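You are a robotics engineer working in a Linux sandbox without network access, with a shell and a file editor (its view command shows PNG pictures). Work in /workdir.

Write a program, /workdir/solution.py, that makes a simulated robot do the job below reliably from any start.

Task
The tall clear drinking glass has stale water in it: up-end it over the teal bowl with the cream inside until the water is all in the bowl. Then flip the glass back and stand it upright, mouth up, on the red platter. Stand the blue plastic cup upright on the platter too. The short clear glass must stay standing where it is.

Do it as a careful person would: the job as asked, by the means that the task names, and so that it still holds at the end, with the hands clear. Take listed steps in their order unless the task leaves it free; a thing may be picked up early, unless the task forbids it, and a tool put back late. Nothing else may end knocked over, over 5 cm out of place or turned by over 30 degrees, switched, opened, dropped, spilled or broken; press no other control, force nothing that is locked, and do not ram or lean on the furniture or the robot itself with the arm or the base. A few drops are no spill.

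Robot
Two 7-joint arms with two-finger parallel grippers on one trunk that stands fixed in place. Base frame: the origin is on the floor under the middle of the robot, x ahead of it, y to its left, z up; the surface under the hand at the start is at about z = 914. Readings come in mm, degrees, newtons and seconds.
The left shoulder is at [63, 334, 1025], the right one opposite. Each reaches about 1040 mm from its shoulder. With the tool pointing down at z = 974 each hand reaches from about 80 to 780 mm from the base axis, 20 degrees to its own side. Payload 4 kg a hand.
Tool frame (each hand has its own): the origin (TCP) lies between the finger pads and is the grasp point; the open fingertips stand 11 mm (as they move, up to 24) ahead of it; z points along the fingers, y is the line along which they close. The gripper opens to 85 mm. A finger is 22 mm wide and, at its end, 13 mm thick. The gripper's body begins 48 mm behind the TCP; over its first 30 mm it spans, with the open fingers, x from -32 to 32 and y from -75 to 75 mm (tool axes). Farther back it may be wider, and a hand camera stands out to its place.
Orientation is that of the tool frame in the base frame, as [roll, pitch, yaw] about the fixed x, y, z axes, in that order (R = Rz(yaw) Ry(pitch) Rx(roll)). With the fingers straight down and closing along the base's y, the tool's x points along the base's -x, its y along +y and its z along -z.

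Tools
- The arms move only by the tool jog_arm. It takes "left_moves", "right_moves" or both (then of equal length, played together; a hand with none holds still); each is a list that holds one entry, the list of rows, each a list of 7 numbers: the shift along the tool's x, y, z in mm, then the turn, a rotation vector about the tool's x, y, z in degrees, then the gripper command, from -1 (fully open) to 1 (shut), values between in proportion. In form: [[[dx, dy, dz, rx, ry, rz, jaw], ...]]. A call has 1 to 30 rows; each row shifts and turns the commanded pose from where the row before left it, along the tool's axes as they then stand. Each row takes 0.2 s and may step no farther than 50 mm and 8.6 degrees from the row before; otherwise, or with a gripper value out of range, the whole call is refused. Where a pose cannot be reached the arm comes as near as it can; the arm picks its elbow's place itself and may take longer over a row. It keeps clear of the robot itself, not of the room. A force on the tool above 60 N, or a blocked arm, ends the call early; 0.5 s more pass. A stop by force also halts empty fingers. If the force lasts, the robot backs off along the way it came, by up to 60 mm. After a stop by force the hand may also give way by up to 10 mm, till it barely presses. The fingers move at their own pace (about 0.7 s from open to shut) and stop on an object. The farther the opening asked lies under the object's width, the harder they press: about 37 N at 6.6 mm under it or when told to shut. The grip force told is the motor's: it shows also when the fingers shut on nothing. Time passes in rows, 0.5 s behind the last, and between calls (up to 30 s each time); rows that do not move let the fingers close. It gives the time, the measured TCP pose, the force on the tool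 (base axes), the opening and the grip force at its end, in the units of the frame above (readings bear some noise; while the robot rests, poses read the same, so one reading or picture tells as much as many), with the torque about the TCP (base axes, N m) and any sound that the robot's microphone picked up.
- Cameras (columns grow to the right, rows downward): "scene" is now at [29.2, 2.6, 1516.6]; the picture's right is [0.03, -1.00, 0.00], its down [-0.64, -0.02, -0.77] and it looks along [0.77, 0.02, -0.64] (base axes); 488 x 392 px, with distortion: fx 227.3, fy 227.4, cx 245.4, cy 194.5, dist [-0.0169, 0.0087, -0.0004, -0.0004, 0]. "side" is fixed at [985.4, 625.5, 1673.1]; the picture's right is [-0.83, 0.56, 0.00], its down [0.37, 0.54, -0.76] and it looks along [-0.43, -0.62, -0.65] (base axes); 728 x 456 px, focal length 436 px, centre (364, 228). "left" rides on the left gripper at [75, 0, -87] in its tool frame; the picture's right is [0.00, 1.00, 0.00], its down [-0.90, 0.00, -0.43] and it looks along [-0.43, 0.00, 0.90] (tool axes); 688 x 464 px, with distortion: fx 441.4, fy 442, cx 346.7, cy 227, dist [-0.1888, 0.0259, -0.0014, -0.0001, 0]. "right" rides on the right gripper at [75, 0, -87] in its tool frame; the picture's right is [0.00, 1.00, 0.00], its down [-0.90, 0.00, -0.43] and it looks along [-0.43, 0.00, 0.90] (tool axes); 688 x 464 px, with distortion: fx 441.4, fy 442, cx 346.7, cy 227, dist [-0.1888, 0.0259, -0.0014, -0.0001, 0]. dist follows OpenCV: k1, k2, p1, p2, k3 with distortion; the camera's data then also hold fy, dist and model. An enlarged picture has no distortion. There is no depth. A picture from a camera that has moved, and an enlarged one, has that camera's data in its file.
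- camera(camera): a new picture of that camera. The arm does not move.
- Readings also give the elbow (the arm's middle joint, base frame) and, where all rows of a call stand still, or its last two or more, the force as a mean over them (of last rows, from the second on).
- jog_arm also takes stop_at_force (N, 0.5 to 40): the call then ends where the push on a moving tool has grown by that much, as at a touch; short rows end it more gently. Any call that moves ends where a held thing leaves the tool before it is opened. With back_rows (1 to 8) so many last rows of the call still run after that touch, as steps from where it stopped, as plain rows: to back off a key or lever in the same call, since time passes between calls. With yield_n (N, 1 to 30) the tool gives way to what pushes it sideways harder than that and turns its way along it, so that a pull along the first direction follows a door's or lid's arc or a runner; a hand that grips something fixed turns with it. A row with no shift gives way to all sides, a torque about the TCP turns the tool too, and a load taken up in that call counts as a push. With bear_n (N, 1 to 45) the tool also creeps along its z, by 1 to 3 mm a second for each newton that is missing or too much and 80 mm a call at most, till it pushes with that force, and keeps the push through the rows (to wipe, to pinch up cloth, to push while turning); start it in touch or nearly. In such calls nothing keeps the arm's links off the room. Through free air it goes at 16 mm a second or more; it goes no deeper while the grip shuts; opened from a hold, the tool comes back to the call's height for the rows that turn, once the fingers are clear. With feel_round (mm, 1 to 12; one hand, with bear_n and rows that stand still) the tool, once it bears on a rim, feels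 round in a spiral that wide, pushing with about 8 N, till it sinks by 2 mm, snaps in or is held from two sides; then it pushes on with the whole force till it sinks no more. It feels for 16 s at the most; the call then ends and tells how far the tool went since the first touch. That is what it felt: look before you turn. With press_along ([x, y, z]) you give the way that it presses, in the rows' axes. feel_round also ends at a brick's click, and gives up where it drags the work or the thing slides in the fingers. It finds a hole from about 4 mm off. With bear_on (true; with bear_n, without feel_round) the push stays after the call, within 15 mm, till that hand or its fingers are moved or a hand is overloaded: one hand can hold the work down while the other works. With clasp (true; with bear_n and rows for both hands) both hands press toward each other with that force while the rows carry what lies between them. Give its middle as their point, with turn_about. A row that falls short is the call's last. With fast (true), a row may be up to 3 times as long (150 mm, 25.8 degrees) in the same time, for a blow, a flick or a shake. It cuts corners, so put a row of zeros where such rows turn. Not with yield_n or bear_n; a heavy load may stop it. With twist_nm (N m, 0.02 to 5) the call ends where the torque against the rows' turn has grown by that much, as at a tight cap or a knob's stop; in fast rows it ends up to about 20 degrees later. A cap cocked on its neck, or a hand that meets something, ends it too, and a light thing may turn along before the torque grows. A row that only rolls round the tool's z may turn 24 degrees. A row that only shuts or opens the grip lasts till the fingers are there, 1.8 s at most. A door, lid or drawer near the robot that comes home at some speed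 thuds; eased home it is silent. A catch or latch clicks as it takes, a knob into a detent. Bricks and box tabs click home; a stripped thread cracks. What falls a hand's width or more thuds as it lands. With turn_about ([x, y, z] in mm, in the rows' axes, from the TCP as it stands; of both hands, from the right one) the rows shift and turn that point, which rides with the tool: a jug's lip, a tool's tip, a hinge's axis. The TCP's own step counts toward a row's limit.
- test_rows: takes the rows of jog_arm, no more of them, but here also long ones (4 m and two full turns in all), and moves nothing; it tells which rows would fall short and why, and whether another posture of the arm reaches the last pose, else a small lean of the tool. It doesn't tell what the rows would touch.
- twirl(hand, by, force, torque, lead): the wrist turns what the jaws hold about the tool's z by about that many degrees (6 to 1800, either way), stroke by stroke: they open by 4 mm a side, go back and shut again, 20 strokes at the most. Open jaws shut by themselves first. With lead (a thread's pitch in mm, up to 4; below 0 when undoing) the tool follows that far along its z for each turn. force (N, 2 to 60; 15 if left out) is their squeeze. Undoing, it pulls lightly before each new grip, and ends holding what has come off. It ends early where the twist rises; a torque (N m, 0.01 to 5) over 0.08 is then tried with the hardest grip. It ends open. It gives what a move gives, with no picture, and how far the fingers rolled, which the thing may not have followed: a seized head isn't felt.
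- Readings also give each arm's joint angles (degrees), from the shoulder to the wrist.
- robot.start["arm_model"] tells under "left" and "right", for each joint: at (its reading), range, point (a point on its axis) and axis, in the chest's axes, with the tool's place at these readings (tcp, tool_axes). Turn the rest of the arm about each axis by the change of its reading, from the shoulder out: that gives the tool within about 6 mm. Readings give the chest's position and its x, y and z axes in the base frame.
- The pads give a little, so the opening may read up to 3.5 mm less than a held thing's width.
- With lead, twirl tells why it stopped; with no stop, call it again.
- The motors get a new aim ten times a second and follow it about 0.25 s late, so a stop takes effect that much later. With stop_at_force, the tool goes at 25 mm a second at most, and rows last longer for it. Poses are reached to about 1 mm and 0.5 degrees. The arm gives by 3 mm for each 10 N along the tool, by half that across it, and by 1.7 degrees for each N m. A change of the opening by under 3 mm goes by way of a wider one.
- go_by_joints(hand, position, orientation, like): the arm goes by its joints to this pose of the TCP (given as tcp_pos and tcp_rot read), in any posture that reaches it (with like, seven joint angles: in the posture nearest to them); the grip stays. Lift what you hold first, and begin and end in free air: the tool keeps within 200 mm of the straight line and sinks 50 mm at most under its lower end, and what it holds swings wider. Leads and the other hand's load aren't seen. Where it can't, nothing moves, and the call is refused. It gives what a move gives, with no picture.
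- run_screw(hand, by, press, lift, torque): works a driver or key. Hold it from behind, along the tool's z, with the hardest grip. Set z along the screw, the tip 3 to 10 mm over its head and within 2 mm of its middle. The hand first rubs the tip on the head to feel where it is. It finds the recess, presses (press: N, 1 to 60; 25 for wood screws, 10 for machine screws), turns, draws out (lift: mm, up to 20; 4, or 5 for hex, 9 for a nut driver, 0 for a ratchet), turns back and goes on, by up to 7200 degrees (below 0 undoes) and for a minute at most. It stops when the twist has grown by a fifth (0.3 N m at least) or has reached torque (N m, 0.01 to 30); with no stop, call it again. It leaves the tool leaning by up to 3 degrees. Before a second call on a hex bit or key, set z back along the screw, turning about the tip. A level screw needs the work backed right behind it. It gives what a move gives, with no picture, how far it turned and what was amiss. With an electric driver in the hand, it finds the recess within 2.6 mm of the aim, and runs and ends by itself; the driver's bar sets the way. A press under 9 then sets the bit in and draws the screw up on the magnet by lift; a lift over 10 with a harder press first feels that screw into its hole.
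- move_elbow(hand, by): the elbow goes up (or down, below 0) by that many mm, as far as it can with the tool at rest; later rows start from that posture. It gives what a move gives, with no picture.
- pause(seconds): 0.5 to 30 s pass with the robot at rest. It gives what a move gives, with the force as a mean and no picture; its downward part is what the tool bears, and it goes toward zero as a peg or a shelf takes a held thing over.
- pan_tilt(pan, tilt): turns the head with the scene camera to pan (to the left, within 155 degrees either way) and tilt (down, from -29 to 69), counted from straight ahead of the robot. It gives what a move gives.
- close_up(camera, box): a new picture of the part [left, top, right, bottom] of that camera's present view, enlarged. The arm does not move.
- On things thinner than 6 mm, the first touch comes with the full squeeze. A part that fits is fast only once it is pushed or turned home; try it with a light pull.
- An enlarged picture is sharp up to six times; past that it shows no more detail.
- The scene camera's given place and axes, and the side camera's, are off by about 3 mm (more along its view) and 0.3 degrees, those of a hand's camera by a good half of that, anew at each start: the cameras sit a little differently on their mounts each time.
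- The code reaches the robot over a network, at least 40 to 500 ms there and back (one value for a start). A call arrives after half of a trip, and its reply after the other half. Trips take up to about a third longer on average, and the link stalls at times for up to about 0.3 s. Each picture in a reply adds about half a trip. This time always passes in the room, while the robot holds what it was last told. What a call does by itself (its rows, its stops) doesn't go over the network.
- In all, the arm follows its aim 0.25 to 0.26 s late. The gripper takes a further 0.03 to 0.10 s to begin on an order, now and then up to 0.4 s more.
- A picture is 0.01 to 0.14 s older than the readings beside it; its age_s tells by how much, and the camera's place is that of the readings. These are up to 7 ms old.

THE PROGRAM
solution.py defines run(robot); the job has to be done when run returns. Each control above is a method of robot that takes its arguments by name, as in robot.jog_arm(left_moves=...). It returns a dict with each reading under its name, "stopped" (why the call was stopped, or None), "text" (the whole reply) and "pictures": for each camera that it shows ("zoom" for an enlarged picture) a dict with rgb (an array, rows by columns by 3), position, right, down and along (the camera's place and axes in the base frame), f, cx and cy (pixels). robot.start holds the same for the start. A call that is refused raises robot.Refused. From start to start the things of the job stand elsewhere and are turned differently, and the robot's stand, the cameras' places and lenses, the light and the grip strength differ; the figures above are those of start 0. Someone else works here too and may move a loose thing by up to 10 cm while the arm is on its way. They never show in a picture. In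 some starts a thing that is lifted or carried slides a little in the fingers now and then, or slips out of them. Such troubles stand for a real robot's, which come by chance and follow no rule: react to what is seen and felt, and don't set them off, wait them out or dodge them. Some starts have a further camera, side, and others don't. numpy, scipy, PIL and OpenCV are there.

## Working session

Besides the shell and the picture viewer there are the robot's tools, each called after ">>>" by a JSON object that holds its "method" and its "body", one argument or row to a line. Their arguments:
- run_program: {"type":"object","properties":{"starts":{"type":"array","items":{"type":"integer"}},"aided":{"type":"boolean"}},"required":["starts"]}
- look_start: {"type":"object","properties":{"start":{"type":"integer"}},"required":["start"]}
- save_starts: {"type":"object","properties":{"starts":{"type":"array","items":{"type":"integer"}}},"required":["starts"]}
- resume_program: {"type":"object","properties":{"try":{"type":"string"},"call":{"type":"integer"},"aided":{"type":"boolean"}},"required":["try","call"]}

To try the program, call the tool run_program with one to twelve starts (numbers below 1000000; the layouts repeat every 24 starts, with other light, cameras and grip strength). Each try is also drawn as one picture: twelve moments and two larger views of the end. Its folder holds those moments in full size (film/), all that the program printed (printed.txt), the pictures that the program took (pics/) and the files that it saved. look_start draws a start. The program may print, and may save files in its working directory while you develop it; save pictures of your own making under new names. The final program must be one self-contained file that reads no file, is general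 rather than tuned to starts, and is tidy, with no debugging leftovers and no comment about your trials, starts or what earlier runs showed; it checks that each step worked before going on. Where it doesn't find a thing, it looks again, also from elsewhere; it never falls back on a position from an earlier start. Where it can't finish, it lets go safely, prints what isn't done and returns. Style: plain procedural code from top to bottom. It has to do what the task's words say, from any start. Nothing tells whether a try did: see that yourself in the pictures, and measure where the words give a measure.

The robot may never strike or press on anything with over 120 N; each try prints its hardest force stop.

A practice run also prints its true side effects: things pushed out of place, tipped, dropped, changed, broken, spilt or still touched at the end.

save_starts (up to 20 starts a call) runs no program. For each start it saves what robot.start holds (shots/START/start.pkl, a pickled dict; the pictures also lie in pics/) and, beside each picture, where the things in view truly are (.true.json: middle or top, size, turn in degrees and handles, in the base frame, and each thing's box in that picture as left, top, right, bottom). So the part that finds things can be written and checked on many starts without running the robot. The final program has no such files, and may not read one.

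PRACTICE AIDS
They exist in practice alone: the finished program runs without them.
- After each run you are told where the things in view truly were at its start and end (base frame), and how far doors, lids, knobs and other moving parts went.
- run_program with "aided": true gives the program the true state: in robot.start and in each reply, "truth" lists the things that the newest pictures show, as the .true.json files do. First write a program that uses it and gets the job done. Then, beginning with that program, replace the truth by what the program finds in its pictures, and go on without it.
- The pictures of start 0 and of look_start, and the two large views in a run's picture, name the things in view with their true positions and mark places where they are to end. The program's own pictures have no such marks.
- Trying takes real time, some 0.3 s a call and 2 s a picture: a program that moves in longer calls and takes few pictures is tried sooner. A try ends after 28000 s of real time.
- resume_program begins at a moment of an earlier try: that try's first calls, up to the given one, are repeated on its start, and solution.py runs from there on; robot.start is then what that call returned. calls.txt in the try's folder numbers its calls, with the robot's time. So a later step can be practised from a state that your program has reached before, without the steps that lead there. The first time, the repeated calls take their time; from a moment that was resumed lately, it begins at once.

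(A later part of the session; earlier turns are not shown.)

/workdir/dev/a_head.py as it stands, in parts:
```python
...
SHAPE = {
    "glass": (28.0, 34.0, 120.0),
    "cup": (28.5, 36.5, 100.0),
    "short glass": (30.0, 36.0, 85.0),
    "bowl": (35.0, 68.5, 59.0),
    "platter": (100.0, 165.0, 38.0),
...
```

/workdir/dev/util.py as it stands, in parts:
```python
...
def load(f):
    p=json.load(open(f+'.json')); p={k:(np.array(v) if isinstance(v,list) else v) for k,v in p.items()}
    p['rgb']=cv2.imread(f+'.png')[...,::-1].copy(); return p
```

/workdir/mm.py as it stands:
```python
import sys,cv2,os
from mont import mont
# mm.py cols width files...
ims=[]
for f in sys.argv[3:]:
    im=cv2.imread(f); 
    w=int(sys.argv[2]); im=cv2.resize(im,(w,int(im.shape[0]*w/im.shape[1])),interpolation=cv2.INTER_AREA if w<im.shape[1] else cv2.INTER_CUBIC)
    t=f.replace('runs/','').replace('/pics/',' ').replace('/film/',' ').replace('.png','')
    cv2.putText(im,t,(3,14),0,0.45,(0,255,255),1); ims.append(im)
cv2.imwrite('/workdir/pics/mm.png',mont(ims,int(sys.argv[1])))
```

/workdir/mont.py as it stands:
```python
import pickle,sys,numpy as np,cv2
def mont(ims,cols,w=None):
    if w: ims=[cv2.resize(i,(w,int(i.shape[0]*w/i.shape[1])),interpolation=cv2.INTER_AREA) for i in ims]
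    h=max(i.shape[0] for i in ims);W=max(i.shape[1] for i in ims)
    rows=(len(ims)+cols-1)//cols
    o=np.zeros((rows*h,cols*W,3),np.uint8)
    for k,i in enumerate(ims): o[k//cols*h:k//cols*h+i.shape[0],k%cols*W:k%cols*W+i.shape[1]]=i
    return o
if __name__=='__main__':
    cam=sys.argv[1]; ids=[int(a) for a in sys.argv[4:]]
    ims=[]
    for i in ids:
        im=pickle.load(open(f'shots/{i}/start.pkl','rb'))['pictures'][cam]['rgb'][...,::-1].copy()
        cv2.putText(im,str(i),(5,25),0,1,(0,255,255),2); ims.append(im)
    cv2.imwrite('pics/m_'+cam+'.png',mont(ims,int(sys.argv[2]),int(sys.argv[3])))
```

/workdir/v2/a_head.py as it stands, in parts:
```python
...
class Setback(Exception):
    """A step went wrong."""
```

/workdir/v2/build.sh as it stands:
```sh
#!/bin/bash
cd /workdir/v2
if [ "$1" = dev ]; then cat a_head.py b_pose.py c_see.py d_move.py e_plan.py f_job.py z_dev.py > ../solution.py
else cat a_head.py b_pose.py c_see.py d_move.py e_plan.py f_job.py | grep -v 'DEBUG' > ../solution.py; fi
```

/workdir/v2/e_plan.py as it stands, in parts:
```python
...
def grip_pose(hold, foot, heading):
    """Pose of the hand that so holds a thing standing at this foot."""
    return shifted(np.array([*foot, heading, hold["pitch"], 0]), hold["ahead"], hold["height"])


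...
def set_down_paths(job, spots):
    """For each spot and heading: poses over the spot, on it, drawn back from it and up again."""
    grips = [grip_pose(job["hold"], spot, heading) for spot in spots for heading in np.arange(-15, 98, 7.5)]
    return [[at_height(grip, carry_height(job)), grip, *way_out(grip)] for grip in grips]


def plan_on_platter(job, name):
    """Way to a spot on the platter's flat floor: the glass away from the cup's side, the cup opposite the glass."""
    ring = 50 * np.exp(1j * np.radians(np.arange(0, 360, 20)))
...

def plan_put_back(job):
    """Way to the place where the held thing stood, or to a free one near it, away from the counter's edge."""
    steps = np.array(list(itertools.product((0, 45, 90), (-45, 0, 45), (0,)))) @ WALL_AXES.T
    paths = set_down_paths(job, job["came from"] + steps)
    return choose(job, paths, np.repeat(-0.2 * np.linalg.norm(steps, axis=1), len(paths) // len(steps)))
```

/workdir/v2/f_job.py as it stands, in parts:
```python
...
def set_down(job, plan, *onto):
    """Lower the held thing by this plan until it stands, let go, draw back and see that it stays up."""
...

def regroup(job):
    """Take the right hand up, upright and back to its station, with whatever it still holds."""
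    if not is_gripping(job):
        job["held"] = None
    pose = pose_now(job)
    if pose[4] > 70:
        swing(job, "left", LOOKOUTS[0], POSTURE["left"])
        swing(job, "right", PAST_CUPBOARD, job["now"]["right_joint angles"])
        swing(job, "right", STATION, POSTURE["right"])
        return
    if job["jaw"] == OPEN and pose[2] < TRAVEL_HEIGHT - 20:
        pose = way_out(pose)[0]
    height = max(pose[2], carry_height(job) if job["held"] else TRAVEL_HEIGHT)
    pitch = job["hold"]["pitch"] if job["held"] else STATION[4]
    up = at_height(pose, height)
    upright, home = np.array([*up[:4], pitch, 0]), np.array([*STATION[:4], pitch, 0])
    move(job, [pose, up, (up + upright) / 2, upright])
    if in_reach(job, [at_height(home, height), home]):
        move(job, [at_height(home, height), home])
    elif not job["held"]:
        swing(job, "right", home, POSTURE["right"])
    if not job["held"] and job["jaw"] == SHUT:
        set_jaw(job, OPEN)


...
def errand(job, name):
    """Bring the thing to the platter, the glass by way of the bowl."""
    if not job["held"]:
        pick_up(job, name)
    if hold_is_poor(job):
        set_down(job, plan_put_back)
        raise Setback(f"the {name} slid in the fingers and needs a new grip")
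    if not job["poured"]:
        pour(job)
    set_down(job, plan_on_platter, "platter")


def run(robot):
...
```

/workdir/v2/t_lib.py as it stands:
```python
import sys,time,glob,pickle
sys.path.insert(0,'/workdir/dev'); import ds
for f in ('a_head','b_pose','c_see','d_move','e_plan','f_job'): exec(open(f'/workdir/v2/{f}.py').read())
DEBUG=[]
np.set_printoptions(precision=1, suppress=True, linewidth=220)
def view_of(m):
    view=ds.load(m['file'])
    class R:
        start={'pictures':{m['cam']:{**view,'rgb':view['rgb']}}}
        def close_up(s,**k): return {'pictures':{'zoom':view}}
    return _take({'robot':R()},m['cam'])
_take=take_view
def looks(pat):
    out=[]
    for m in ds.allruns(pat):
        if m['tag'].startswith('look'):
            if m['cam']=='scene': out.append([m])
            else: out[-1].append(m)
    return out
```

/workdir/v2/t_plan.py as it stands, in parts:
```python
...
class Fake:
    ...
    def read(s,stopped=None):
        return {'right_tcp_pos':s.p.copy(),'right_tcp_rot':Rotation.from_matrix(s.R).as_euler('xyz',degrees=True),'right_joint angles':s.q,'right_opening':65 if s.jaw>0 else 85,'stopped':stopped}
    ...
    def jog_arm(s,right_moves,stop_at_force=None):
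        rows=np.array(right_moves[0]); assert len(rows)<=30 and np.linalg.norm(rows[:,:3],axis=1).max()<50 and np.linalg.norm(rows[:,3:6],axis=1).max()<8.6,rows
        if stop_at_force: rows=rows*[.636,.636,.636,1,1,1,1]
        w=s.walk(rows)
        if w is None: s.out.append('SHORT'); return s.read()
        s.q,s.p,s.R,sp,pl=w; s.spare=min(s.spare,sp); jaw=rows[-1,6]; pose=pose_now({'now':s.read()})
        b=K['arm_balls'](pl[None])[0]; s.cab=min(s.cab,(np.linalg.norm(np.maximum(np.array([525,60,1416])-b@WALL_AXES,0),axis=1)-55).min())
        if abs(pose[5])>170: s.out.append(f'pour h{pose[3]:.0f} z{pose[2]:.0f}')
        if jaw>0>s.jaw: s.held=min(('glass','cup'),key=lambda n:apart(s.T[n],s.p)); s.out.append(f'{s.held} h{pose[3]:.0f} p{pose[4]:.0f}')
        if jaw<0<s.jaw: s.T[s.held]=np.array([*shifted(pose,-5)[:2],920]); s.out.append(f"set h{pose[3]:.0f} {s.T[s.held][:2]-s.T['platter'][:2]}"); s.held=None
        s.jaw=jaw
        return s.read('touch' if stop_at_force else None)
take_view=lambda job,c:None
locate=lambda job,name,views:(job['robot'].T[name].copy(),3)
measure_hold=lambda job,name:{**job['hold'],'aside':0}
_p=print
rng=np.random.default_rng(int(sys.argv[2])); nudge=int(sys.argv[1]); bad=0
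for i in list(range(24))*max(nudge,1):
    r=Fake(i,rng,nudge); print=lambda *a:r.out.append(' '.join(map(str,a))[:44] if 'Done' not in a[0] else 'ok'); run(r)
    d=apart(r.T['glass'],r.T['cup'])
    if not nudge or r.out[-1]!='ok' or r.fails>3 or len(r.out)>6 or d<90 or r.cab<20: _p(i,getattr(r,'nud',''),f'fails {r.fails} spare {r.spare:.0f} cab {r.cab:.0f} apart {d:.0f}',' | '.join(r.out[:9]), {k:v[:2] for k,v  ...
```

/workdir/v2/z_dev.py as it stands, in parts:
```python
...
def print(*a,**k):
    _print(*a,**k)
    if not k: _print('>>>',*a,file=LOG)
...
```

```bash
cd /workdir && python - <<'E'
def sub(f,a,b):
    s=open(f).read(); assert s.count(a)==1,(f,a,s.count(a)); open(f,'w').write(s.replace(a,b))
f='/workdir/v2/f_job.py'
sub(f,'''    try:
        regroup(job)
        if job["held"]:
            set_down(job, plan_put_back)
            regroup(job)
    except (Setback, robot.Refused) as trouble:
        print("Setback:", trouble)
''','''    for step in (regroup, put_back, put_back, regroup):
        try:
            step(job)
        except (Setback, robot.Refused) as trouble:
            print("Setback:", trouble)
''')
sub(f,'''def regroup(job):''','''def put_back(job):
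    """Stand whatever the hand holds back on the counter."""
    if job["held"]:
        set_down(job, plan_put_back)


def regroup(job):''')
sub(f,'''        set_down(job, plan_put_back)
        raise Setback(f"the {name} slid''','''        put_back(job)
        raise Setback(f"the {name} slid''')
s=open('/workdir/v2/t_plan.py').read()
head=s[:s.index("take_view=lambda")]
head=head.replace("if jaw>0>s.jaw: s.held=","if jaw>0>s.jaw: s.n=0; s.true=None; s.held=")
open('/workdir/v2/t_slide.py','w').write(head+'''
take_view=lambda job,c:None
locate=lambda job,name,views:(job['robot'].T[name].copy(),3)
def measure_hold(job,name):
    r=job['robot']
    if not job['held']: return {**job['hold'],'aside':0}
    r.n+=1
    if r.true is None: r.true=dict(job['hold'])
    if r.slides and (r.n==r.when or name=='cup'):
        r.slides-=1; h=r.true; H=SHAPE[name][2]
        dh=rng.uniform(-22,10) if r.n in (3,4) and name=='glass' else rng.uniform(-12,68 if name=='glass' else 30)
        r.true={'height':min(H+12,h['height']+dh),'ahead':h['ahead']+rng.uniform(-8,10),'pitch':h['pitch']+3*rng.integers(-4,5)}
        r.out.append(f"SLIDE{r.n} {[round(float(v)) for v in r.true.values()]}"); r.when=rng.integers(1,7)
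    return {**r.true,'aside':0}
_p=print
rng=np.random.default_rng(int(sys.argv[2])); nudge=int(sys.argv[1]); bad=0; N=0
for i in list(range(24))*int(sys.argv[3]):
    r=Fake(i,rng,nudge); r.slides=2; r.when=rng.integers(1,7); print=lambda *a:r.out.append(' '.join(map(str,a))[:44] if 'Done' not in a[0] else 'ok'); run(r); N+=1
    if r.out[-1]!='ok' or r.cab<15 or sum('Setback' in o for o in r.out)>3: bad+=r.out[-1]!='ok'; _p(i,getattr(r,'nud',''),f'cab {r.cab:.0f}',' | '.join(r.out[:8]),'...',r.out[-1], flush=True)
_p('bad',bad,'of',N)
''')
E
v2/build.sh; export OMP_NUM_THREADS=1; (timeout 560 python v2/t_slide.py 0 1 2 > /tmp/a.txt 2>&1 &  timeout 560 python v2/t_slide.py 1 2 2 > /tmp/b.txt 2>&1; wait); cut -c1-330 /tmp/a.txt /tmp/b.txt
```

```text
6  cab 143 glass h70 p22 | SLIDE3 [63, 13, 10] | Setback: the glass or the bowl shifted befor | pour h52 z1077 | Setback: no clear way is in reach | Setback: no clear way is in reach | Setback: no clear way is in reach | Setback: no clear way is in reach ... Not done: stand the glass on the platter; st
22  cab 86 glass h65 p22 | pour h75 z1107 | SLIDE4 [58, 2, 10] | Setback: no clear way is in reach | Setback: no clear way is in reach | Setback: no clear way is in reach | Setback: no clear way is in reach | Setback: no clear way is in reach ... Not done: stand the glass on the platter; st
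23  cab -38 glass h70 p22 | SLIDE1 [92, 12, 34] | SLIDE2 [132, 14, 46] | Setback: the glass has slid too far to be up | set h60 [-308. -240.] | Setback: the glass slid in the fingers and n | glass h70 p22 | pour h60 z1107 ... ok
1  cab 98 glass h60 p22 | SLIDE2 [83, 2, 10] | pour h60 z1073 | SLIDE6 [103, 12, -2] | Setback: no clear way is in reach | Setback: no clear way is in reach | Setback: no clear way is in reach | Setback: no clear way is in reach ... Not done: stand the glass on the platter; st
5  cab 38 glass h65 p22 | SLIDE2 [124, -2, 31] | Setback: the glass has slid too far to be up | set h67 [-289. -261.] | Setback: the glass slid in the fingers and n | glass h65 p22 | SLIDE2 [132, 3, 16] | Setback: the glass has slid too far to be up ... ok
12  cab 97 glass h65 p22 | SLIDE1 [66, 1, 10] | pour h60 z1077 | SLIDE4 [58, 11, 10] | Setback: no clear way is in reach | Setback: no clear way is in reach | Setback: no clear way is in reach | Setback: no clear way is in reach ... Not done: stand the glass on the platter; st
16  cab 74 glass h65 p22 | SLIDE2 [83, -2, 13] | SLIDE3 [68, -2, 1] | Setback: the glass has slid too far to be up | Setback: no clear way is in reach | Setback: no clear way is in reach | Setback: no clear way is in reach | Setback: no clear way is in reach ... Not done: pour the water into the bowl; stan
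bad 5 of 48
1 glass cab 8 glass h75 p22 | SLIDE2 [123, 12, 34] | Setback: the glass has slid too far to be up | set h75 [-361. -185.] | Setback: the glass slid in the fingers and n | glass h75 p22 | SLIDE2 [126, 6, 25] | Setback: the glass has slid too far to be up ... ok
19 bowl cab -26 glass h65 p22 | SLIDE1 [91, 14, 34] | SLIDE2 [116, 12, 46] | Setback: the glass has slid too far to be up | set h52 [-310. -241.] | Setback: the glass slid in the fingers and n | glass h65 p22 | pour h52 z1107 ... ok
21 platter cab 115 glass h60 p22 | SLIDE1 [65, 4, 10] | pour h52 z1077 | SLIDE5 [66, -3, -2] | Setback: no clear way is in reach | Setback: no clear way is in reach | Setback: no clear way is in reach | Setback: no clear way is in reach ... Not done: stand the glass on the platter; st
12 platter cab 22 glass h65 p22 | SLIDE2 [111, 9, 34] | Setback: the glass has slid too far to be up | set h60 [-243. -203.] | Setback: the glass slid in the fingers and n | glass h65 p22 | SLIDE1 [68, -2, 10] | pour h60 z1085 ... Not done: stand the glass on the platter; st
bad 2 of 48
```

```bash
cd /workdir && python - <<'E'
def sub(f,a,b):
    s=open(f).read(); assert s.count(a)==1,(f,a,s.count(a)); open(f,'w').write(s.replace(a,b))
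sub('/workdir/v2/e_plan.py','''    """For each spot and heading: poses over the spot, on it, drawn back from it and up again."""
    grips = [grip_pose(job["hold"], spot, heading) for spot in spots for heading in np.arange(-15, 98, 7.5)]
''','''    """For each spot and heading: poses over the spot, on it, drawn back from it and up again.

    A thing that has turned in the fingers may lean a little, so that the wrist stays up. It rights itself.
    """
    hold = {**job["hold"], "pitch": np.clip(20, job["hold"]["pitch"], job["hold"]["pitch"] + 9)}
    grips = [grip_pose(hold, spot, heading) for spot in spots for heading in np.arange(-15, 98, 7.5)]
''')
E
v2/build.sh; export OMP_NUM_THREADS=1; (timeout 560 python v2/t_slide.py 0 1 2 > /tmp/a.txt 2>&1 &  timeout 560 python v2/t_slide.py 1 2 2 > /tmp/b.txt 2>&1; wait); grep -v "ok$" /tmp/a.txt /tmp/b.txt | cut -c1-300
```

```text
/tmp/a.txt:bad 0 of 48
/tmp/b.txt:21 platter cab 107 glass h60 p22 | SLIDE1 [65, 4, 10] | pour h52 z1077 | SLIDE5 [66, -3, -2] | Setback: no clear way is in reach | Setback: no clear way is in reach | Setback: no clear way is in reach | Setback: no clear way is in reach ... Not done: stand the glass on the platter; st
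/tmp/b.txt:bad 1 of 48
```

```bash
cd /workdir && v2/build.sh && wc -l solution.py && awk 'length>120' solution.py; grep -n -i -E "debug|open\(|truth|pickle|log\b" solution.py; md5sum solution.py; OMP_NUM_THREADS=1 python v2/t_plan.py 0 0 | grep -c "| ok"
```

```text
653 solution.py
5e754501ef46e25208c186381641af10  solution.py
24
```

>>> {"method": "run_program", "body": {
  "starts": [200,201,202,203,204,205,206,207,208,209,210,211]
}}

```text
start 200: the program ran to its end; ended at 192 s after 89 calls; force stops 0; side effects: none; picture: runs/024_start200/film.png
truly, at the start (base frame, mm): water glass middle [417.0, -134.0, 974.0], turned -135.0 degrees; soup bowl middle [611.0, -269.0, 944.0], turned -75.0 degrees; red platter middle [721.0, 99.0, 933.0], turned -135.0 degrees; plastic cup middle [544.0, -65.0, 964.0], turned -15.0 degrees; short glass middle [742.0, -191.0, 957.0], turned -135.0 degrees
truly, at the end (base frame, mm): water glass middle [762.0, 138.0, 980.0], turned -136.0 degrees; soup bowl middle [611.0, -269.0, 944.0], turned -75.0 degrees; red platter middle [721.0, 99.0, 933.0], turned -135.0 degrees; plastic cup middle [686.0, 73.0, 970.0], turned -1.0 degrees; short glass middle [742.0, -191.0, 957.0], turned -135.0 degrees
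truly, parts that move: wide top drawer slides from 0 (shut) to 453 (open) mm: 0 at the start, 0 to 0 on the way, 0 at the end
Done: the water is in the bowl, and the glass and the cup stand on the platter.

start 201: the program ran to its end; ended at 167 s after 89 calls; force stops 0; side effects: none; picture: runs/024_start201/film.png
truly, at the start (base frame, mm): water glass middle [453.0, -99.0, 974.0], turned -135.0 degrees; soup bowl middle [561.0, -208.0, 944.0], turned -121.0 degrees; red platter middle [757.0, 134.0, 933.0], turned -135.0 degrees; plastic cup middle [600.0, -27.0, 964.0], turned 38.0 degrees; short glass middle [778.0, -155.0, 957.0], turned -135.0 degrees
truly, at the end (base frame, mm): water glass middle [791.0, 155.0, 980.0], turned -142.0 degrees; soup bowl middle [561.0, -208.0, 944.0], turned -121.0 degrees; red platter middle [757.0, 134.0, 933.0], turned -135.0 degrees; plastic cup middle [719.0, 101.0, 970.0], turned 58.0 degrees; short glass middle [778.0, -155.0, 957.0], turned -135.0 degrees
truly, parts that move: wide top drawer slides from 0 (shut) to 453 (open) mm: 0 at the start, 0 to 0 on the way, 0 at the end
Done: the water is in the bowl, and the glass and the cup stand on the platter.

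start 202: the program ran to its end; ended at 172 s after 89 calls; force stops 0; side effects: none; picture: runs/024_start202/film.png
truly, at the start (base frame, mm): water glass middle [453.0, -99.0, 974.0], turned -135.0 degrees; soup bowl middle [621.0, -196.0, 944.0], turned 161.0 degrees; red platter middle [757.0, 134.0, 933.0], turned -135.0 degrees; plastic cup middle [549.0, 25.0, 964.0], turned 125.0 degrees; short glass middle [778.0, -155.0, 957.0], turned -135.0 degrees
truly, at the end (base frame, mm): water glass middle [803.0, 149.0, 980.0], turned -150.0 degrees; soup bowl middle [621.0, -196.0, 944.0], turned 161.0 degrees; red platter middle [757.0, 134.0, 933.0], turned -135.0 degrees; plastic cup middle [711.0, 115.0, 970.0], turned 111.0 degrees; short glass middle [778.0, -155.0, 957.0], turned -135.0 degrees
truly, parts that move: wide top drawer slides from 0 (shut) to 453 (open) mm: 0 at the start, 0 to 0 on the way, 0 at the end
Done: the water is in the bowl, and the glass and the cup stand on the platter.

start 203: the program ran to its end; ended at 144 s after 89 calls; force stops 0; side effects: none; picture: runs/024_start203/film.png
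truly, at the start (base frame, mm): water glass middle [417.0, -134.0, 974.0], turned -135.0 degrees; soup bowl middle [564.0, -240.0, 944.0], turned -116.0 degrees; red platter middle [643.0, 97.0, 933.0], turned 124.0 degrees; plastic cup middle [392.0, -17.0, 964.0], turned -101.0 degrees; short glass middle [742.0, -191.0, 957.0], turned -135.0 degrees
truly, at the end (base frame, mm): water glass middle [680.0, 129.0, 980.0], turned -137.0 degrees; soup bowl middle [564.0, -240.0, 944.0], turned -116.0 degrees; red platter middle [643.0, 97.0, 933.0], turned 124.0 degrees; plastic cup middle [602.0, 64.0, 970.0], turned -110.0 degrees; short glass middle [742.0, -191.0, 957.0], turned -135.0 degrees
truly, parts that move: wide top drawer slides from 0 (shut) to 453 (open) mm: 0 at the start, 0 to 0 on the way, 0 at the end
Done: the water is in the bowl, and the glass and the cup stand on the platter.

start 204: the program ran to its end; ended at 155 s after 89 calls; force stops 0; side effects: none; picture: runs/024_start204/film.png
truly, at the start (base frame, mm): water glass middle [488.0, -64.0, 974.0], turned -135.0 degrees; soup bowl middle [647.0, -194.0, 944.0], turned 136.0 degrees; red platter middle [792.0, 170.0, 933.0], turned -135.0 degrees; plastic cup middle [705.0, -73.0, 964.0], turned 58.0 degrees; short glass middle [813.0, -120.0, 957.0], turned -135.0 degrees
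truly, at the end (base frame, mm): water glass middle [784.0, 222.0, 980.0], turned -140.0 degrees; soup bowl middle [647.0, -194.0, 944.0], turned 136.0 degrees; red platter middle [792.0, 170.0, 933.0], turned -135.0 degrees; plastic cup middle [784.0, 127.0, 970.0], turned 40.0 degrees; short glass middle [813.0, -120.0, 957.0], turned -135.0 degrees
truly, parts that move: wide top drawer slides from 0 (shut) to 453 (open) mm: 0 at the start, 0 to 0 on the way, 0 at the end
Done: the water is in the bowl, and the glass and the cup stand on the platter.

start 205: the program ran to its end; ended at 155 s after 90 calls; force stops 0; side effects: none; picture: runs/024_start205/film.png
truly, at the start (base frame, mm): water glass middle [488.0, -64.0, 974.0], turned -135.0 degrees; soup bowl middle [651.0, -146.0, 944.0], turned -132.0 degrees; red platter middle [792.0, 170.0, 933.0], turned -135.0 degrees; plastic cup middle [533.0, 43.0, 964.0], turned -27.0 degrees; short glass middle [813.0, -120.0, 957.0], turned -135.0 degrees
truly, at the end (base frame, mm): water glass middle [842.0, 185.0, 980.0], turned -149.0 degrees; soup bowl middle [651.0, -146.0, 944.0], turned -132.0 degrees; red platter middle [792.0, 170.0, 933.0], turned -135.0 degrees; plastic cup middle [749.0, 149.0, 970.0], turned -47.0 degrees; short glass middle [813.0, -120.0, 957.0], turned -135.0 degrees
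truly, parts that move: wide top drawer slides from 0 (shut) to 453 (open) mm: 0 at the start, 0 to 0 on the way, 0 at the end
Done: the water is in the bowl, and the glass and the cup stand on the platter.

start 206: the program ran to its end; ended at 178 s after 89 calls; force stops 0; side effects: none; picture: runs/024_start206/film.png
truly, at the start (base frame, mm): water glass middle [417.0, -64.0, 974.0], turned -135.0 degrees; soup bowl middle [575.0, -53.0, 944.0], turned 135.0 degrees; red platter middle [721.0, 170.0, 933.0], turned -135.0 degrees; plastic cup middle [426.0, 70.0, 964.0], turned -75.0 degrees; short glass middle [742.0, -120.0, 957.0], turned -135.0 degrees
truly, at the end (base frame, mm): water glass middle [769.0, 191.0, 980.0], turned -143.0 degrees; soup bowl middle [575.0, -53.0, 944.0], turned 135.0 degrees; red platter middle [721.0, 170.0, 933.0], turned -135.0 degrees; plastic cup middle [675.0, 155.0, 970.0], turned -97.0 degrees; short glass middle [742.0, -120.0, 957.0], turned -135.0 degrees
truly, parts that move: wide top drawer slides from 0 (shut) to 453 (open) mm: 0 at the start, 0 to 0 on the way, 0 at the end
Done: the water is in the bowl, and the glass and the cup stand on the platter.

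start 207: the program ran to its end; ended at 165 s after 89 calls; force stops 0; side effects: none; picture: runs/024_start207/film.png
truly, at the start (base frame, mm): water glass middle [417.0, -64.0, 974.0], turned -135.0 degrees; soup bowl middle [557.0, -175.0, 944.0], turned 77.0 degrees; red platter middle [721.0, 170.0, 933.0], turned -135.0 degrees; plastic cup middle [495.0, -3.0, 964.0], turned 85.0 degrees; short glass middle [742.0, -120.0, 957.0], turned -135.0 degrees
truly, at the end (base frame, mm): water glass middle [764.0, 203.0, 980.0], turned -145.0 degrees; soup bowl middle [557.0, -175.0, 944.0], turned 77.0 degrees; red platter middle [721.0, 170.0, 933.0], turned -135.0 degrees; plastic cup middle [687.0, 138.0, 970.0], turned 84.0 degrees; short glass middle [742.0, -120.0, 957.0], turned -135.0 degrees
truly, parts that move: wide top drawer slides from 0 (shut) to 453 (open) mm: 0 at the start, 0 to 0 on the way, 0 at the end
Done: the water is in the bowl, and the glass and the cup stand on the platter.

start 208: the program ran to its end; ended at 174 s after 100 calls; force stops 0; side effects: none; picture: runs/024_start208/film.png
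truly, at the start (base frame, mm): water glass middle [488.0, -64.0, 974.0], turned -135.0 degrees; soup bowl middle [638.0, -109.0, 944.0], turned -33.0 degrees; red platter middle [757.0, 205.0, 933.0], turned 137.0 degrees; plastic cup middle [522.0, 113.0, 964.0], turned 12.0 degrees; short glass middle [813.0, -120.0, 957.0], turned -135.0 degrees
truly, at the end (base frame, mm): water glass middle [808.0, 227.0, 980.0], turned -143.0 degrees; soup bowl middle [638.0, -109.0, 944.0], turned -33.0 degrees; red platter middle [757.0, 205.0, 933.0], turned 137.0 degrees; plastic cup middle [714.0, 190.0, 970.0], turned -11.0 degrees; short glass middle [813.0, -120.0, 957.0], turned -135.0 degrees
truly, parts that move: wide top drawer slides from 0 (shut) to 453 (open) mm: 0 at the start, 0 to 0 on the way, 0 at the end
Done: the water is in the bowl, and the glass and the cup stand on the platter.

start 209: the program ran to its end; ended at 149 s after 89 calls; force stops 0; side effects: none; picture: runs/024_start209/film.png
truly, at the start (base frame, mm): water glass middle [488.0, -134.0, 974.0], turned -135.0 degrees; soup bowl middle [648.0, -163.0, 944.0], turned -63.0 degrees; red platter middle [792.0, 99.0, 933.0], turned -135.0 degrees; plastic cup middle [467.0, -32.0, 964.0], turned -40.0 degrees; short glass middle [813.0, -191.0, 957.0], turned -135.0 degrees
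truly, at the end (base frame, mm): water glass middle [838.0, 114.0, 980.0], turned -150.0 degrees; soup bowl middle [648.0, -163.0, 944.0], turned -63.0 degrees; red platter middle [792.0, 99.0, 933.0], turned -135.0 degrees; plastic cup middle [742.0, 80.0, 970.0], turned -51.0 degrees; short glass middle [813.0, -191.0, 957.0], turned -135.0 degrees
truly, parts that move: wide top drawer slides from 0 (shut) to 453 (open) mm: 0 at the start, 0 to 0 on the way, 0 at the end
Done: the water is in the bowl, and the glass and the cup stand on the platter.

start 210: the program ran to its end; ended at 149 s after 89 calls; force stops 0; side effects: none; picture: runs/024_start210/film.png
truly, at the start (base frame, mm): water glass middle [453.0, -28.0, 974.0], turned -135.0 degrees; soup bowl middle [602.0, -78.0, 944.0], turned -141.0 degrees; red platter middle [724.0, 211.0, 933.0], turned -130.0 degrees; plastic cup middle [520.0, 70.0, 964.0], turned 167.0 degrees; short glass middle [778.0, -85.0, 957.0], turned -135.0 degrees
truly, at the end (base frame, mm): water glass middle [762.0, 243.0, 980.0], turned -144.0 degrees; soup bowl middle [602.0, -78.0, 944.0], turned -141.0 degrees; red platter middle [724.0, 211.0, 933.0], turned -130.0 degrees; plastic cup middle [686.0, 176.0, 970.0], turned 161.0 degrees; short glass middle [778.0, -85.0, 957.0], turned -135.0 degrees
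truly, parts that move: wide top drawer slides from 0 (shut) to 453 (open) mm: 0 at the start, 0 to 0 on the way, 0 at the end
Done: the water is in the bowl, and the glass and the cup stand on the platter.

start 211: the program ran to its end; ended at 211 s after 122 calls; force stops 0; side effects: none; picture: runs/024_start211/film.png
truly, at the start (base frame, mm): water glass middle [488.0, -64.0, 974.0], turned -135.0 degrees; soup bowl middle [670.0, -216.0, 944.0], turned 132.0 degrees; red platter middle [792.0, 170.0, 933.0], turned -135.0 degrees; plastic cup middle [642.0, -18.0, 964.0], turned 129.0 degrees; short glass middle [813.0, -120.0, 957.0], turned -135.0 degrees
truly, at the end (base frame, mm): water glass middle [838.0, 183.0, 980.0], turned -151.0 degrees; soup bowl middle [670.0, -216.0, 944.0], turned 132.0 degrees; red platter middle [792.0, 170.0, 933.0], turned -135.0 degrees; plastic cup middle [745.0, 150.0, 970.0], turned 112.0 degrees; short glass middle [813.0, -120.0, 957.0], turned -135.0 degrees
truly, parts that move: wide top drawer slides from 0 (shut) to 453 (open) mm: 0 at the start, 0 to 0 on the way, 0 at the end
Setback: the glass slid in the fingers and needs a new grip
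Done: the water is in the bowl, and the glass and the cup stand on the platter.
```

>>> {"method": "run_program", "body": {
  "starts": [212,213,214,215,216,217,218,219,220,221,222,223]
}}

```text
start 212: the program ran to its end; ended at 181 s after 89 calls; force stops 0; side effects: none; picture: runs/025_start212/film.png
truly, at the start (base frame, mm): water glass middle [453.0, -170.0, 974.0], turned -135.0 degrees; soup bowl middle [637.0, -307.0, 944.0], turned -88.0 degrees; red platter middle [733.0, 78.0, 933.0], turned -140.0 degrees; plastic cup middle [534.0, -66.0, 964.0], turned 170.0 degrees; short glass middle [778.0, -226.0, 957.0], turned -135.0 degrees
truly, at the end (base frame, mm): water glass middle [774.0, 115.0, 980.0], turned -135.0 degrees; soup bowl middle [637.0, -307.0, 944.0], turned -88.0 degrees; red platter middle [733.0, 78.0, 933.0], turned -140.0 degrees; plastic cup middle [696.0, 47.0, 970.0], turned -178.0 degrees; short glass middle [778.0, -226.0, 957.0], turned -135.0 degrees
truly, parts that move: wide top drawer slides from 0 (shut) to 453 (open) mm: 0 at the start, 0 to 0 on the way, 0 at the end
Done: the water is in the bowl, and the glass and the cup stand on the platter.

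start 213: the program ran to its end; ended at 227 s after 121 calls; force stops 0; side effects: none; picture: runs/025_start213/film.png
truly, at the start (base frame, mm): water glass middle [523.0, -99.0, 974.0], turned -135.0 degrees; soup bowl middle [716.0, -230.0, 944.0], turned -138.0 degrees; red platter middle [771.0, 136.0, 933.0], turned 121.0 degrees; plastic cup middle [597.0, -41.0, 964.0], turned 140.0 degrees; short glass middle [849.0, -155.0, 957.0], turned -135.0 degrees
truly, at the end (base frame, mm): water glass middle [803.0, 168.0, 980.0], turned -142.0 degrees; soup bowl middle [716.0, -230.0, 944.0], turned -138.0 degrees; red platter middle [771.0, 136.0, 933.0], turned 121.0 degrees; plastic cup middle [727.0, 105.0, 970.0], turned 132.0 degrees; short glass middle [849.0, -155.0, 957.0], turned -135.0 degrees
truly, parts that move: wide top drawer slides from 0 (shut) to 453 (open) mm: 0 at the start, 0 to 0 on the way, 0 at the end
Setback: the glass slid in the fingers and needs a new grip
Done: the water is in the bowl, and the glass and the cup stand on the platter.

start 214: the program ran to its end; ended at 172 s after 89 calls; force stops 0; side effects: none; picture: runs/025_start214/film.png
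truly, at the start (base frame, mm): water glass middle [453.0, -99.0, 974.0], turned -135.0 degrees; soup bowl middle [591.0, -140.0, 944.0], turned 44.0 degrees; red platter middle [757.0, 134.0, 933.0], turned -135.0 degrees; plastic cup middle [525.0, -18.0, 964.0], turned -177.0 degrees; short glass middle [778.0, -155.0, 957.0], turned -135.0 degrees
truly, at the end (base frame, mm): water glass middle [798.0, 167.0, 980.0], turned -141.0 degrees; soup bowl middle [591.0, -140.0, 944.0], turned 44.0 degrees; red platter middle [757.0, 134.0, 933.0], turned -135.0 degrees; plastic cup middle [720.0, 100.0, 970.0], turned 175.0 degrees; short glass middle [778.0, -155.0, 957.0], turned -135.0 degrees
truly, parts that move: wide top drawer slides from 0 (shut) to 453 (open) mm: 0 at the start, 0 to 0 on the way, 0 at the end
Done: the water is in the bowl, and the glass and the cup stand on the platter.

start 215: the program ran to its end; ended at 154 s after 89 calls; force stops 0; side effects: none; picture: runs/025_start215/film.png
truly, at the start (base frame, mm): water glass middle [417.0, -134.0, 974.0], turned -135.0 degrees; soup bowl middle [554.0, -177.0, 944.0], turned 134.0 degrees; red platter middle [721.0, 99.0, 933.0], turned -135.0 degrees; plastic cup middle [459.0, 35.0, 964.0], turned -51.0 degrees; short glass middle [742.0, -191.0, 957.0], turned -135.0 degrees
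truly, at the end (base frame, mm): water glass middle [770.0, 114.0, 980.0], turned -152.0 degrees; soup bowl middle [554.0, -177.0, 944.0], turned 134.0 degrees; red platter middle [721.0, 99.0, 933.0], turned -135.0 degrees; plastic cup middle [676.0, 83.0, 970.0], turned -76.0 degrees; short glass middle [742.0, -191.0, 957.0], turned -135.0 degrees
truly, parts that move: wide top drawer slides from 0 (shut) to 453 (open) mm: 0 at the start, 0 to 0 on the way, 0 at the end
Done: the water is in the bowl, and the glass and the cup stand on the platter.

start 216: the program ran to its end; ended at 161 s after 89 calls; force stops 0; side effects: none; picture: runs/025_start216/film.png
truly, at the start (base frame, mm): water glass middle [417.0, -134.0, 974.0], turned -135.0 degrees; soup bowl middle [586.0, -295.0, 944.0], turned 26.0 degrees; red platter middle [671.0, 149.0, 933.0], turned -127.0 degrees; plastic cup middle [534.0, -74.0, 964.0], turned -140.0 degrees; short glass middle [742.0, -191.0, 957.0], turned -135.0 degrees
truly, at the end (base frame, mm): water glass middle [700.0, 193.0, 980.0], turned -129.0 degrees; soup bowl middle [586.0, -295.0, 944.0], turned 26.0 degrees; red platter middle [671.0, 149.0, 933.0], turned -127.0 degrees; plastic cup middle [649.0, 108.0, 970.0], turned -127.0 degrees; short glass middle [742.0, -191.0, 957.0], turned -135.0 degrees
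truly, parts that move: wide top drawer slides from 0 (shut) to 453 (open) mm: 0 at the start, 0 to 0 on the way, 0 at the end
Done: the water is in the bowl, and the glass and the cup stand on the platter.

start 217: the program ran to its end; ended at 174 s after 89 calls; force stops 0; side effects: none; picture: runs/025_start217/film.png
truly, at the start (base frame, mm): water glass middle [488.0, -64.0, 974.0], turned -135.0 degrees; soup bowl middle [605.0, -147.0, 944.0], turned -119.0 degrees; red platter middle [792.0, 170.0, 933.0], turned -135.0 degrees; plastic cup middle [544.0, 22.0, 964.0], turned 158.0 degrees; short glass middle [813.0, -120.0, 957.0], turned -135.0 degrees
truly, at the end (base frame, mm): water glass middle [839.0, 184.0, 980.0], turned -151.0 degrees; soup bowl middle [605.0, -147.0, 944.0], turned -118.0 degrees; red platter middle [792.0, 170.0, 933.0], turned -135.0 degrees; plastic cup middle [746.0, 153.0, 970.0], turned 141.0 degrees; short glass middle [813.0, -120.0, 957.0], turned -135.0 degrees
truly, parts that move: wide top drawer slides from 0 (shut) to 453 (open) mm: 0 at the start, 0 to 0 on the way, 0 at the end
Done: the water is in the bowl, and the glass and the cup stand on the platter.

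start 218: the program ran to its end; ended at 153 s after 89 calls; force stops 0; side effects: none; picture: runs/025_start218/film.png
truly, at the start (base frame, mm): water glass middle [453.0, -99.0, 974.0], turned -135.0 degrees; soup bowl middle [595.0, -182.0, 944.0], turned 156.0 degrees; red platter middle [779.0, 132.0, 933.0], turned -136.0 degrees; plastic cup middle [523.0, -16.0, 964.0], turned 178.0 degrees; short glass middle [778.0, -156.0, 957.0], turned -135.0 degrees
truly, at the end (base frame, mm): water glass middle [827.0, 148.0, 980.0], turned -149.0 degrees; soup bowl middle [595.0, -182.0, 944.0], turned 157.0 degrees; red platter middle [779.0, 132.0, 933.0], turned -136.0 degrees; plastic cup middle [734.0, 112.0, 970.0], turned 163.0 degrees; short glass middle [778.0, -156.0, 957.0], turned -135.0 degrees
truly, parts that move: wide top drawer slides from 0 (shut) to 453 (open) mm: 0 at the start, 0 to 0 on the way, 0 at the end
Done: the water is in the bowl, and the glass and the cup stand on the platter.

start 219: the program ran to its end; ended at 148 s after 89 calls; force stops 0; side effects: none; picture: runs/025_start219/film.png
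truly, at the start (base frame, mm): water glass middle [417.0, -64.0, 974.0], turned -135.0 degrees; soup bowl middle [601.0, -209.0, 944.0], turned 156.0 degrees; red platter middle [721.0, 170.0, 933.0], turned -135.0 degrees; plastic cup middle [525.0, 39.0, 964.0], turned -110.0 degrees; short glass middle [742.0, -120.0, 957.0], turned -135.0 degrees
truly, at the end (base frame, mm): water glass middle [762.0, 201.0, 980.0], turned -149.0 degrees; soup bowl middle [601.0, -209.0, 944.0], turned 156.0 degrees; red platter middle [721.0, 170.0, 933.0], turned -135.0 degrees; plastic cup middle [688.0, 139.0, 970.0], turned -120.0 degrees; short glass middle [742.0, -120.0, 957.0], turned -135.0 degrees
truly, parts that move: wide top drawer slides from 0 (shut) to 453 (open) mm: 0 at the start, 0 to 0 on the way, 0 at the end
Done: the water is in the bowl, and the glass and the cup stand on the platter.

start 220: the program ran to its end; ended at 389 s after 213 calls; force stops 0; side effects: none; picture: runs/025_start220/film.png
truly, at the start (base frame, mm): water glass middle [417.0, -64.0, 974.0], turned -135.0 degrees; soup bowl middle [522.0, -140.0, 944.0], turned -124.0 degrees; red platter middle [704.0, 193.0, 933.0], turned 48.0 degrees; plastic cup middle [388.0, 70.0, 964.0], turned 43.0 degrees; short glass middle [742.0, -120.0, 957.0], turned -135.0 degrees
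truly, at the end (base frame, mm): water glass middle [754.0, 209.0, 980.0], turned 139.0 degrees; soup bowl middle [522.0, -140.0, 944.0], turned -124.0 degrees; red platter middle [704.0, 193.0, 933.0], turned 48.0 degrees; plastic cup middle [388.0, 69.0, 964.0], turned 31.0 degrees; short glass middle [742.0, -120.0, 957.0], turned -135.0 degrees
truly, parts that move: wide top drawer slides from 0 (shut) to 453 (open) mm: 0 at the start, 0 to 0 on the way, 0 at the end
Setback: the glass slid in the fingers and needs a new grip
Setback: the platter is out of sight
Setback: the platter is out of sight
Setback: no clear way is in reach
Setback: no clear way is in reach
Setback: no clear way is in reach
Setback: no clear way is in reach
Setback: no clear way is in reach
Setback: no clear way is in reach
Setback: no clear way is in reach
Setback: no clear way is in reach
Not done: stand the cup on the platter

start 221: the program ran to its end; ended at 164 s after 89 calls; force stops 0; side effects: none; picture: runs/025_start221/film.png
truly, at the start (base frame, mm): water glass middle [453.0, -99.0, 974.0], turned -135.0 degrees; soup bowl middle [640.0, -237.0, 944.0], turned 90.0 degrees; red platter middle [745.0, 168.0, 933.0], turned -50.0 degrees; plastic cup middle [618.0, -41.0, 964.0], turned -45.0 degrees; short glass middle [778.0, -155.0, 957.0], turned -135.0 degrees
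truly, at the end (base frame, mm): water glass middle [771.0, 212.0, 980.0], turned -141.0 degrees; soup bowl middle [640.0, -237.0, 944.0], turned 90.0 degrees; red platter middle [745.0, 168.0, 933.0], turned -50.0 degrees; plastic cup middle [710.0, 137.0, 970.0], turned -38.0 degrees; short glass middle [778.0, -155.0, 957.0], turned -135.0 degrees
truly, parts that move: wide top drawer slides from 0 (shut) to 453 (open) mm: 0 at the start, 0 to 0 on the way, 0 at the end
Done: the water is in the bowl, and the glass and the cup stand on the platter.

start 222: the program ran to its end; ended at 174 s after 89 calls; force stops 0; side effects: none; picture: runs/025_start222/film.png
truly, at the start (base frame, mm): water glass middle [417.0, -134.0, 974.0], turned -135.0 degrees; soup bowl middle [581.0, -249.0, 944.0], turned -38.0 degrees; red platter middle [693.0, 125.0, 933.0], turned -48.0 degrees; plastic cup middle [518.0, -54.0, 964.0], turned 140.0 degrees; short glass middle [742.0, -191.0, 957.0], turned -135.0 degrees
truly, at the end (base frame, mm): water glass middle [736.0, 159.0, 980.0], turned -136.0 degrees; soup bowl middle [581.0, -249.0, 944.0], turned -38.0 degrees; red platter middle [693.0, 125.0, 933.0], turned -48.0 degrees; plastic cup middle [658.0, 91.0, 970.0], turned 153.0 degrees; short glass middle [742.0, -191.0, 957.0], turned -135.0 degrees
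truly, parts that move: wide top drawer slides from 0 (shut) to 453 (open) mm: 0 at the start, 0 to 0 on the way, 0 at the end
Done: the water is in the bowl, and the glass and the cup stand on the platter.

start 223: the program ran to its end; ended at 163 s after 89 calls; force stops 0; side effects: none; picture: runs/025_start223/film.png
truly, at the start (base frame, mm): water glass middle [453.0, -99.0, 974.0], turned -135.0 degrees; soup bowl middle [632.0, -201.0, 944.0], turned 147.0 degrees; red platter middle [757.0, 134.0, 933.0], turned -135.0 degrees; plastic cup middle [475.0, 68.0, 964.0], turned -140.0 degrees; short glass middle [778.0, -156.0, 957.0], turned -135.0 degrees
truly, at the end (base frame, mm): water glass middle [804.0, 151.0, 980.0], turned -151.0 degrees; soup bowl middle [632.0, -201.0, 944.0], turned 147.0 degrees; red platter middle [757.0, 134.0, 933.0], turned -135.0 degrees; plastic cup middle [708.0, 114.0, 970.0], turned -157.0 degrees; short glass middle [778.0, -156.0, 957.0], turned -135.0 degrees
truly, parts that move: wide top drawer slides from 0 (shut) to 453 (open) mm: 0 at the start, 0 to 0 on the way, 0 at the end
Done: the water is in the bowl, and the glass and the cup stand on the platter.
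```

```bash
cd /workdir && python - <<'E'
import glob,json,subprocess
d='runs/025_start220'
L=[l.split() for l in open(d+'/calls.txt')]
F=sorted(glob.glob(d+'/pics/*_zoom.png')); k=0; out=[]
for l in L:
    if l[-1]=='close_up':
        j=json.load(open(F[k].replace('.png','.json'))); p=j['position']
        out.append(f"{F[k][-12:-9]}{'S' if p[2]>1450 else 'L' if p[1]>300 else 'R'}"); k+=1
    else: out.append(f"[{l[0]}:{float(l[1]):.0f}{ {'jog_arm':'j','go_by_joints':'G','test_rows':'t','pause':'P'}[l[-1]]}]")
print(' '.join(out[84:]))
E
```

```text
[85:175t] [86:181j] 109S 110L 111R [90:185t] [91:189j] 115S 116L 117R [95:196j] 120R [97:198j] 122R [99:202j] [100:206j] 126R [102:208t] [103:211j] 129R 130S 131L [107:217j] 133S 135L 136S 137L [112:225G] 139S 140L [115:230G] 143S 144L [118:235j] [119:235t] [120:241j] 148S 149L [123:244t] [124:251j] 153R 154S 155L [128:254t] [129:256j] 158R 159S 161L [133:262j] 163S 164L 165S 166L [138:269G] 168S 169L [141:274G] 172S 173L [144:279j] [145:279t] [146:286j] 177S 178L [149:290t] [150:296j] 182R 183S 184L [154:301j] [155:301t] [156:308j] 189S 190L [159:312j] [160:312t] [161:314j] 194S 195L [164:318j] [165:318t] [166:320j] 199S 200L [169:324j] [170:324t] [171:325j] 205S 206L [174:329j] [175:330t] [176:331j] 210S 211L [179:335j] [180:335t] [181:337j] 215S 216L [184:341j] [185:341t] [186:343j] 220S 222L [189:346j] [190:347t] [191:348j] [192:349t] [193:354j] 228R 229S 230L [197:357t] [198:359j] 233R 234S 235L [202:365j] 238S 239L [205:372j] [206:374j] [207:378j] 243S 244L 245R [211:384j] [212:384t] [213:389j]
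```

View /workdir/runs/025_start220/film.png

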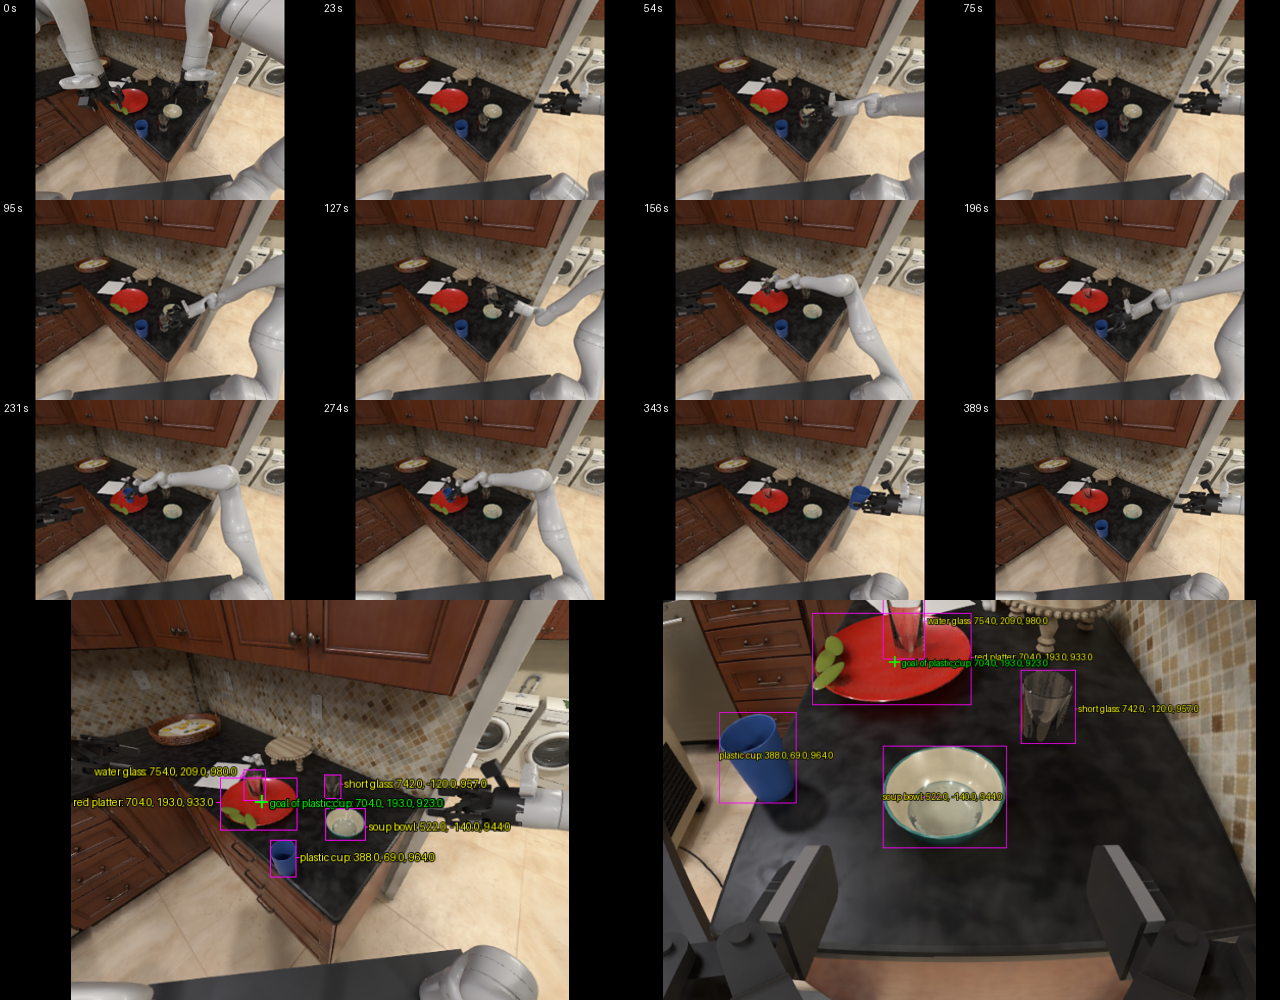

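```bash
cd /workdir && P=runs/025_start220/pics; python mm.py 4 440 $P/130_zoom.png $P/131_zoom.png $P/133_zoom.png $P/135_zoom.png $P/140_zoom.png $P/144_zoom.png $P/148_zoom.png $P/149_zoom.png $P/177_zoom.png $P/178_zoom.png $P/189_zoom.png $P/190_zoom.png
cat > v2/t_220.py <<'E'
exec(open('/workdir/v2/t_lib.py').read())
P='/workdir/runs/025_start220/pics/'
true={'platter':[704,193,914],'bowl':[522,-140,914],'glass':[754,209,920],'short glass':[742,-120,914]}
for a,b in ((130,131),(133,135),(139,140),(143,144),(148,149),(154,155),(159,161),(163,164),(168,169),(172,173),(177,178),(183,184),(189,190),(194,195)):
    views=[view_of({'file':P+f'{a}_zoom.png','cam':'scene'}),view_of({'file':P+f'{b}_zoom.png','cam':'left'})]
    job={'at':{k:np.array(v,float) for k,v in true.items()}}
    o=[]
    for name in ('platter','glass'):
        r=locate(job,name,views); d=DEBUG[-1]
        o.append(f"{name} {None if r[0] is None else (r[0]-true[name])[:2]} sup {d[1]:.2f} {np.round(d[3],2).tolist()}")
    print(a,*o,sep='  ')
E
python v2/t_220.py
```

```text
130  platter [ 6.2 -3.5] sup 0.66 [0.63, 0.54]  glass [ 7.6 -2.4] sup 0.42 [0.17, 0.67]
133  platter [2.6 2.6] sup 0.28 [0.44, 0.36]  glass [10.2 -3.2] sup 0.40 [0.17, 0.65]
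139  platter None sup 0.24 [0.43, 0.31]  glass [ 8.5 -5.4] sup 0.42 [0.17, 0.67]
143  platter None sup 0.28 [0.37, 0.37]  glass [11.5 -1.1] sup 0.31 [0.18, 0.56]
148  platter [9.6 0. ] sup 0.99 [0.78, 0.72]  glass [11.3 -0.5] sup 0.69 [0.61, 0.62]
154  platter [ 9.6 -1.8] sup 0.68 [0.62, 0.58]  glass [11.9 -0.6] sup 0.38 [0.25, 0.63]
159  platter [6.4 0.1] sup 0.64 [0.61, 0.55]  glass [11.9 -0.6] sup 0.31 [0.3, 0.54]
163  platter None sup 0.22 [0.39, 0.33]  glass None sup 0.25 [0.24, 0.5]
168  platter None sup 0.24 [0.4, 0.35]  glass [ 7.6 -1.9] sup 0.38 [0.23, 0.63]
172  platter None sup 0.20 [0.39, 0.32]  glass [ 8.  -4.1] sup 0.40 [0.23, 0.65]
177  platter [2.2 1.5] sup 0.88 [0.77, 0.63]  glass [ 7.8 -3.2] sup 0.74 [0.6, 0.67]
183  platter [2.4 3.1] sup 0.61 [0.69, 0.43]  glass [ 8.  -4.1] sup 0.54 [0.39, 0.68]
189  platter [2.2 1.5] sup 0.89 [0.77, 0.63]  glass [ 8.2 -3.6] sup 0.76 [0.6, 0.69]
194  platter [2.2 1.5] sup 0.89 [0.77, 0.62]  glass [ 7.8 -3.3] sup 0.74 [0.6, 0.68]
```

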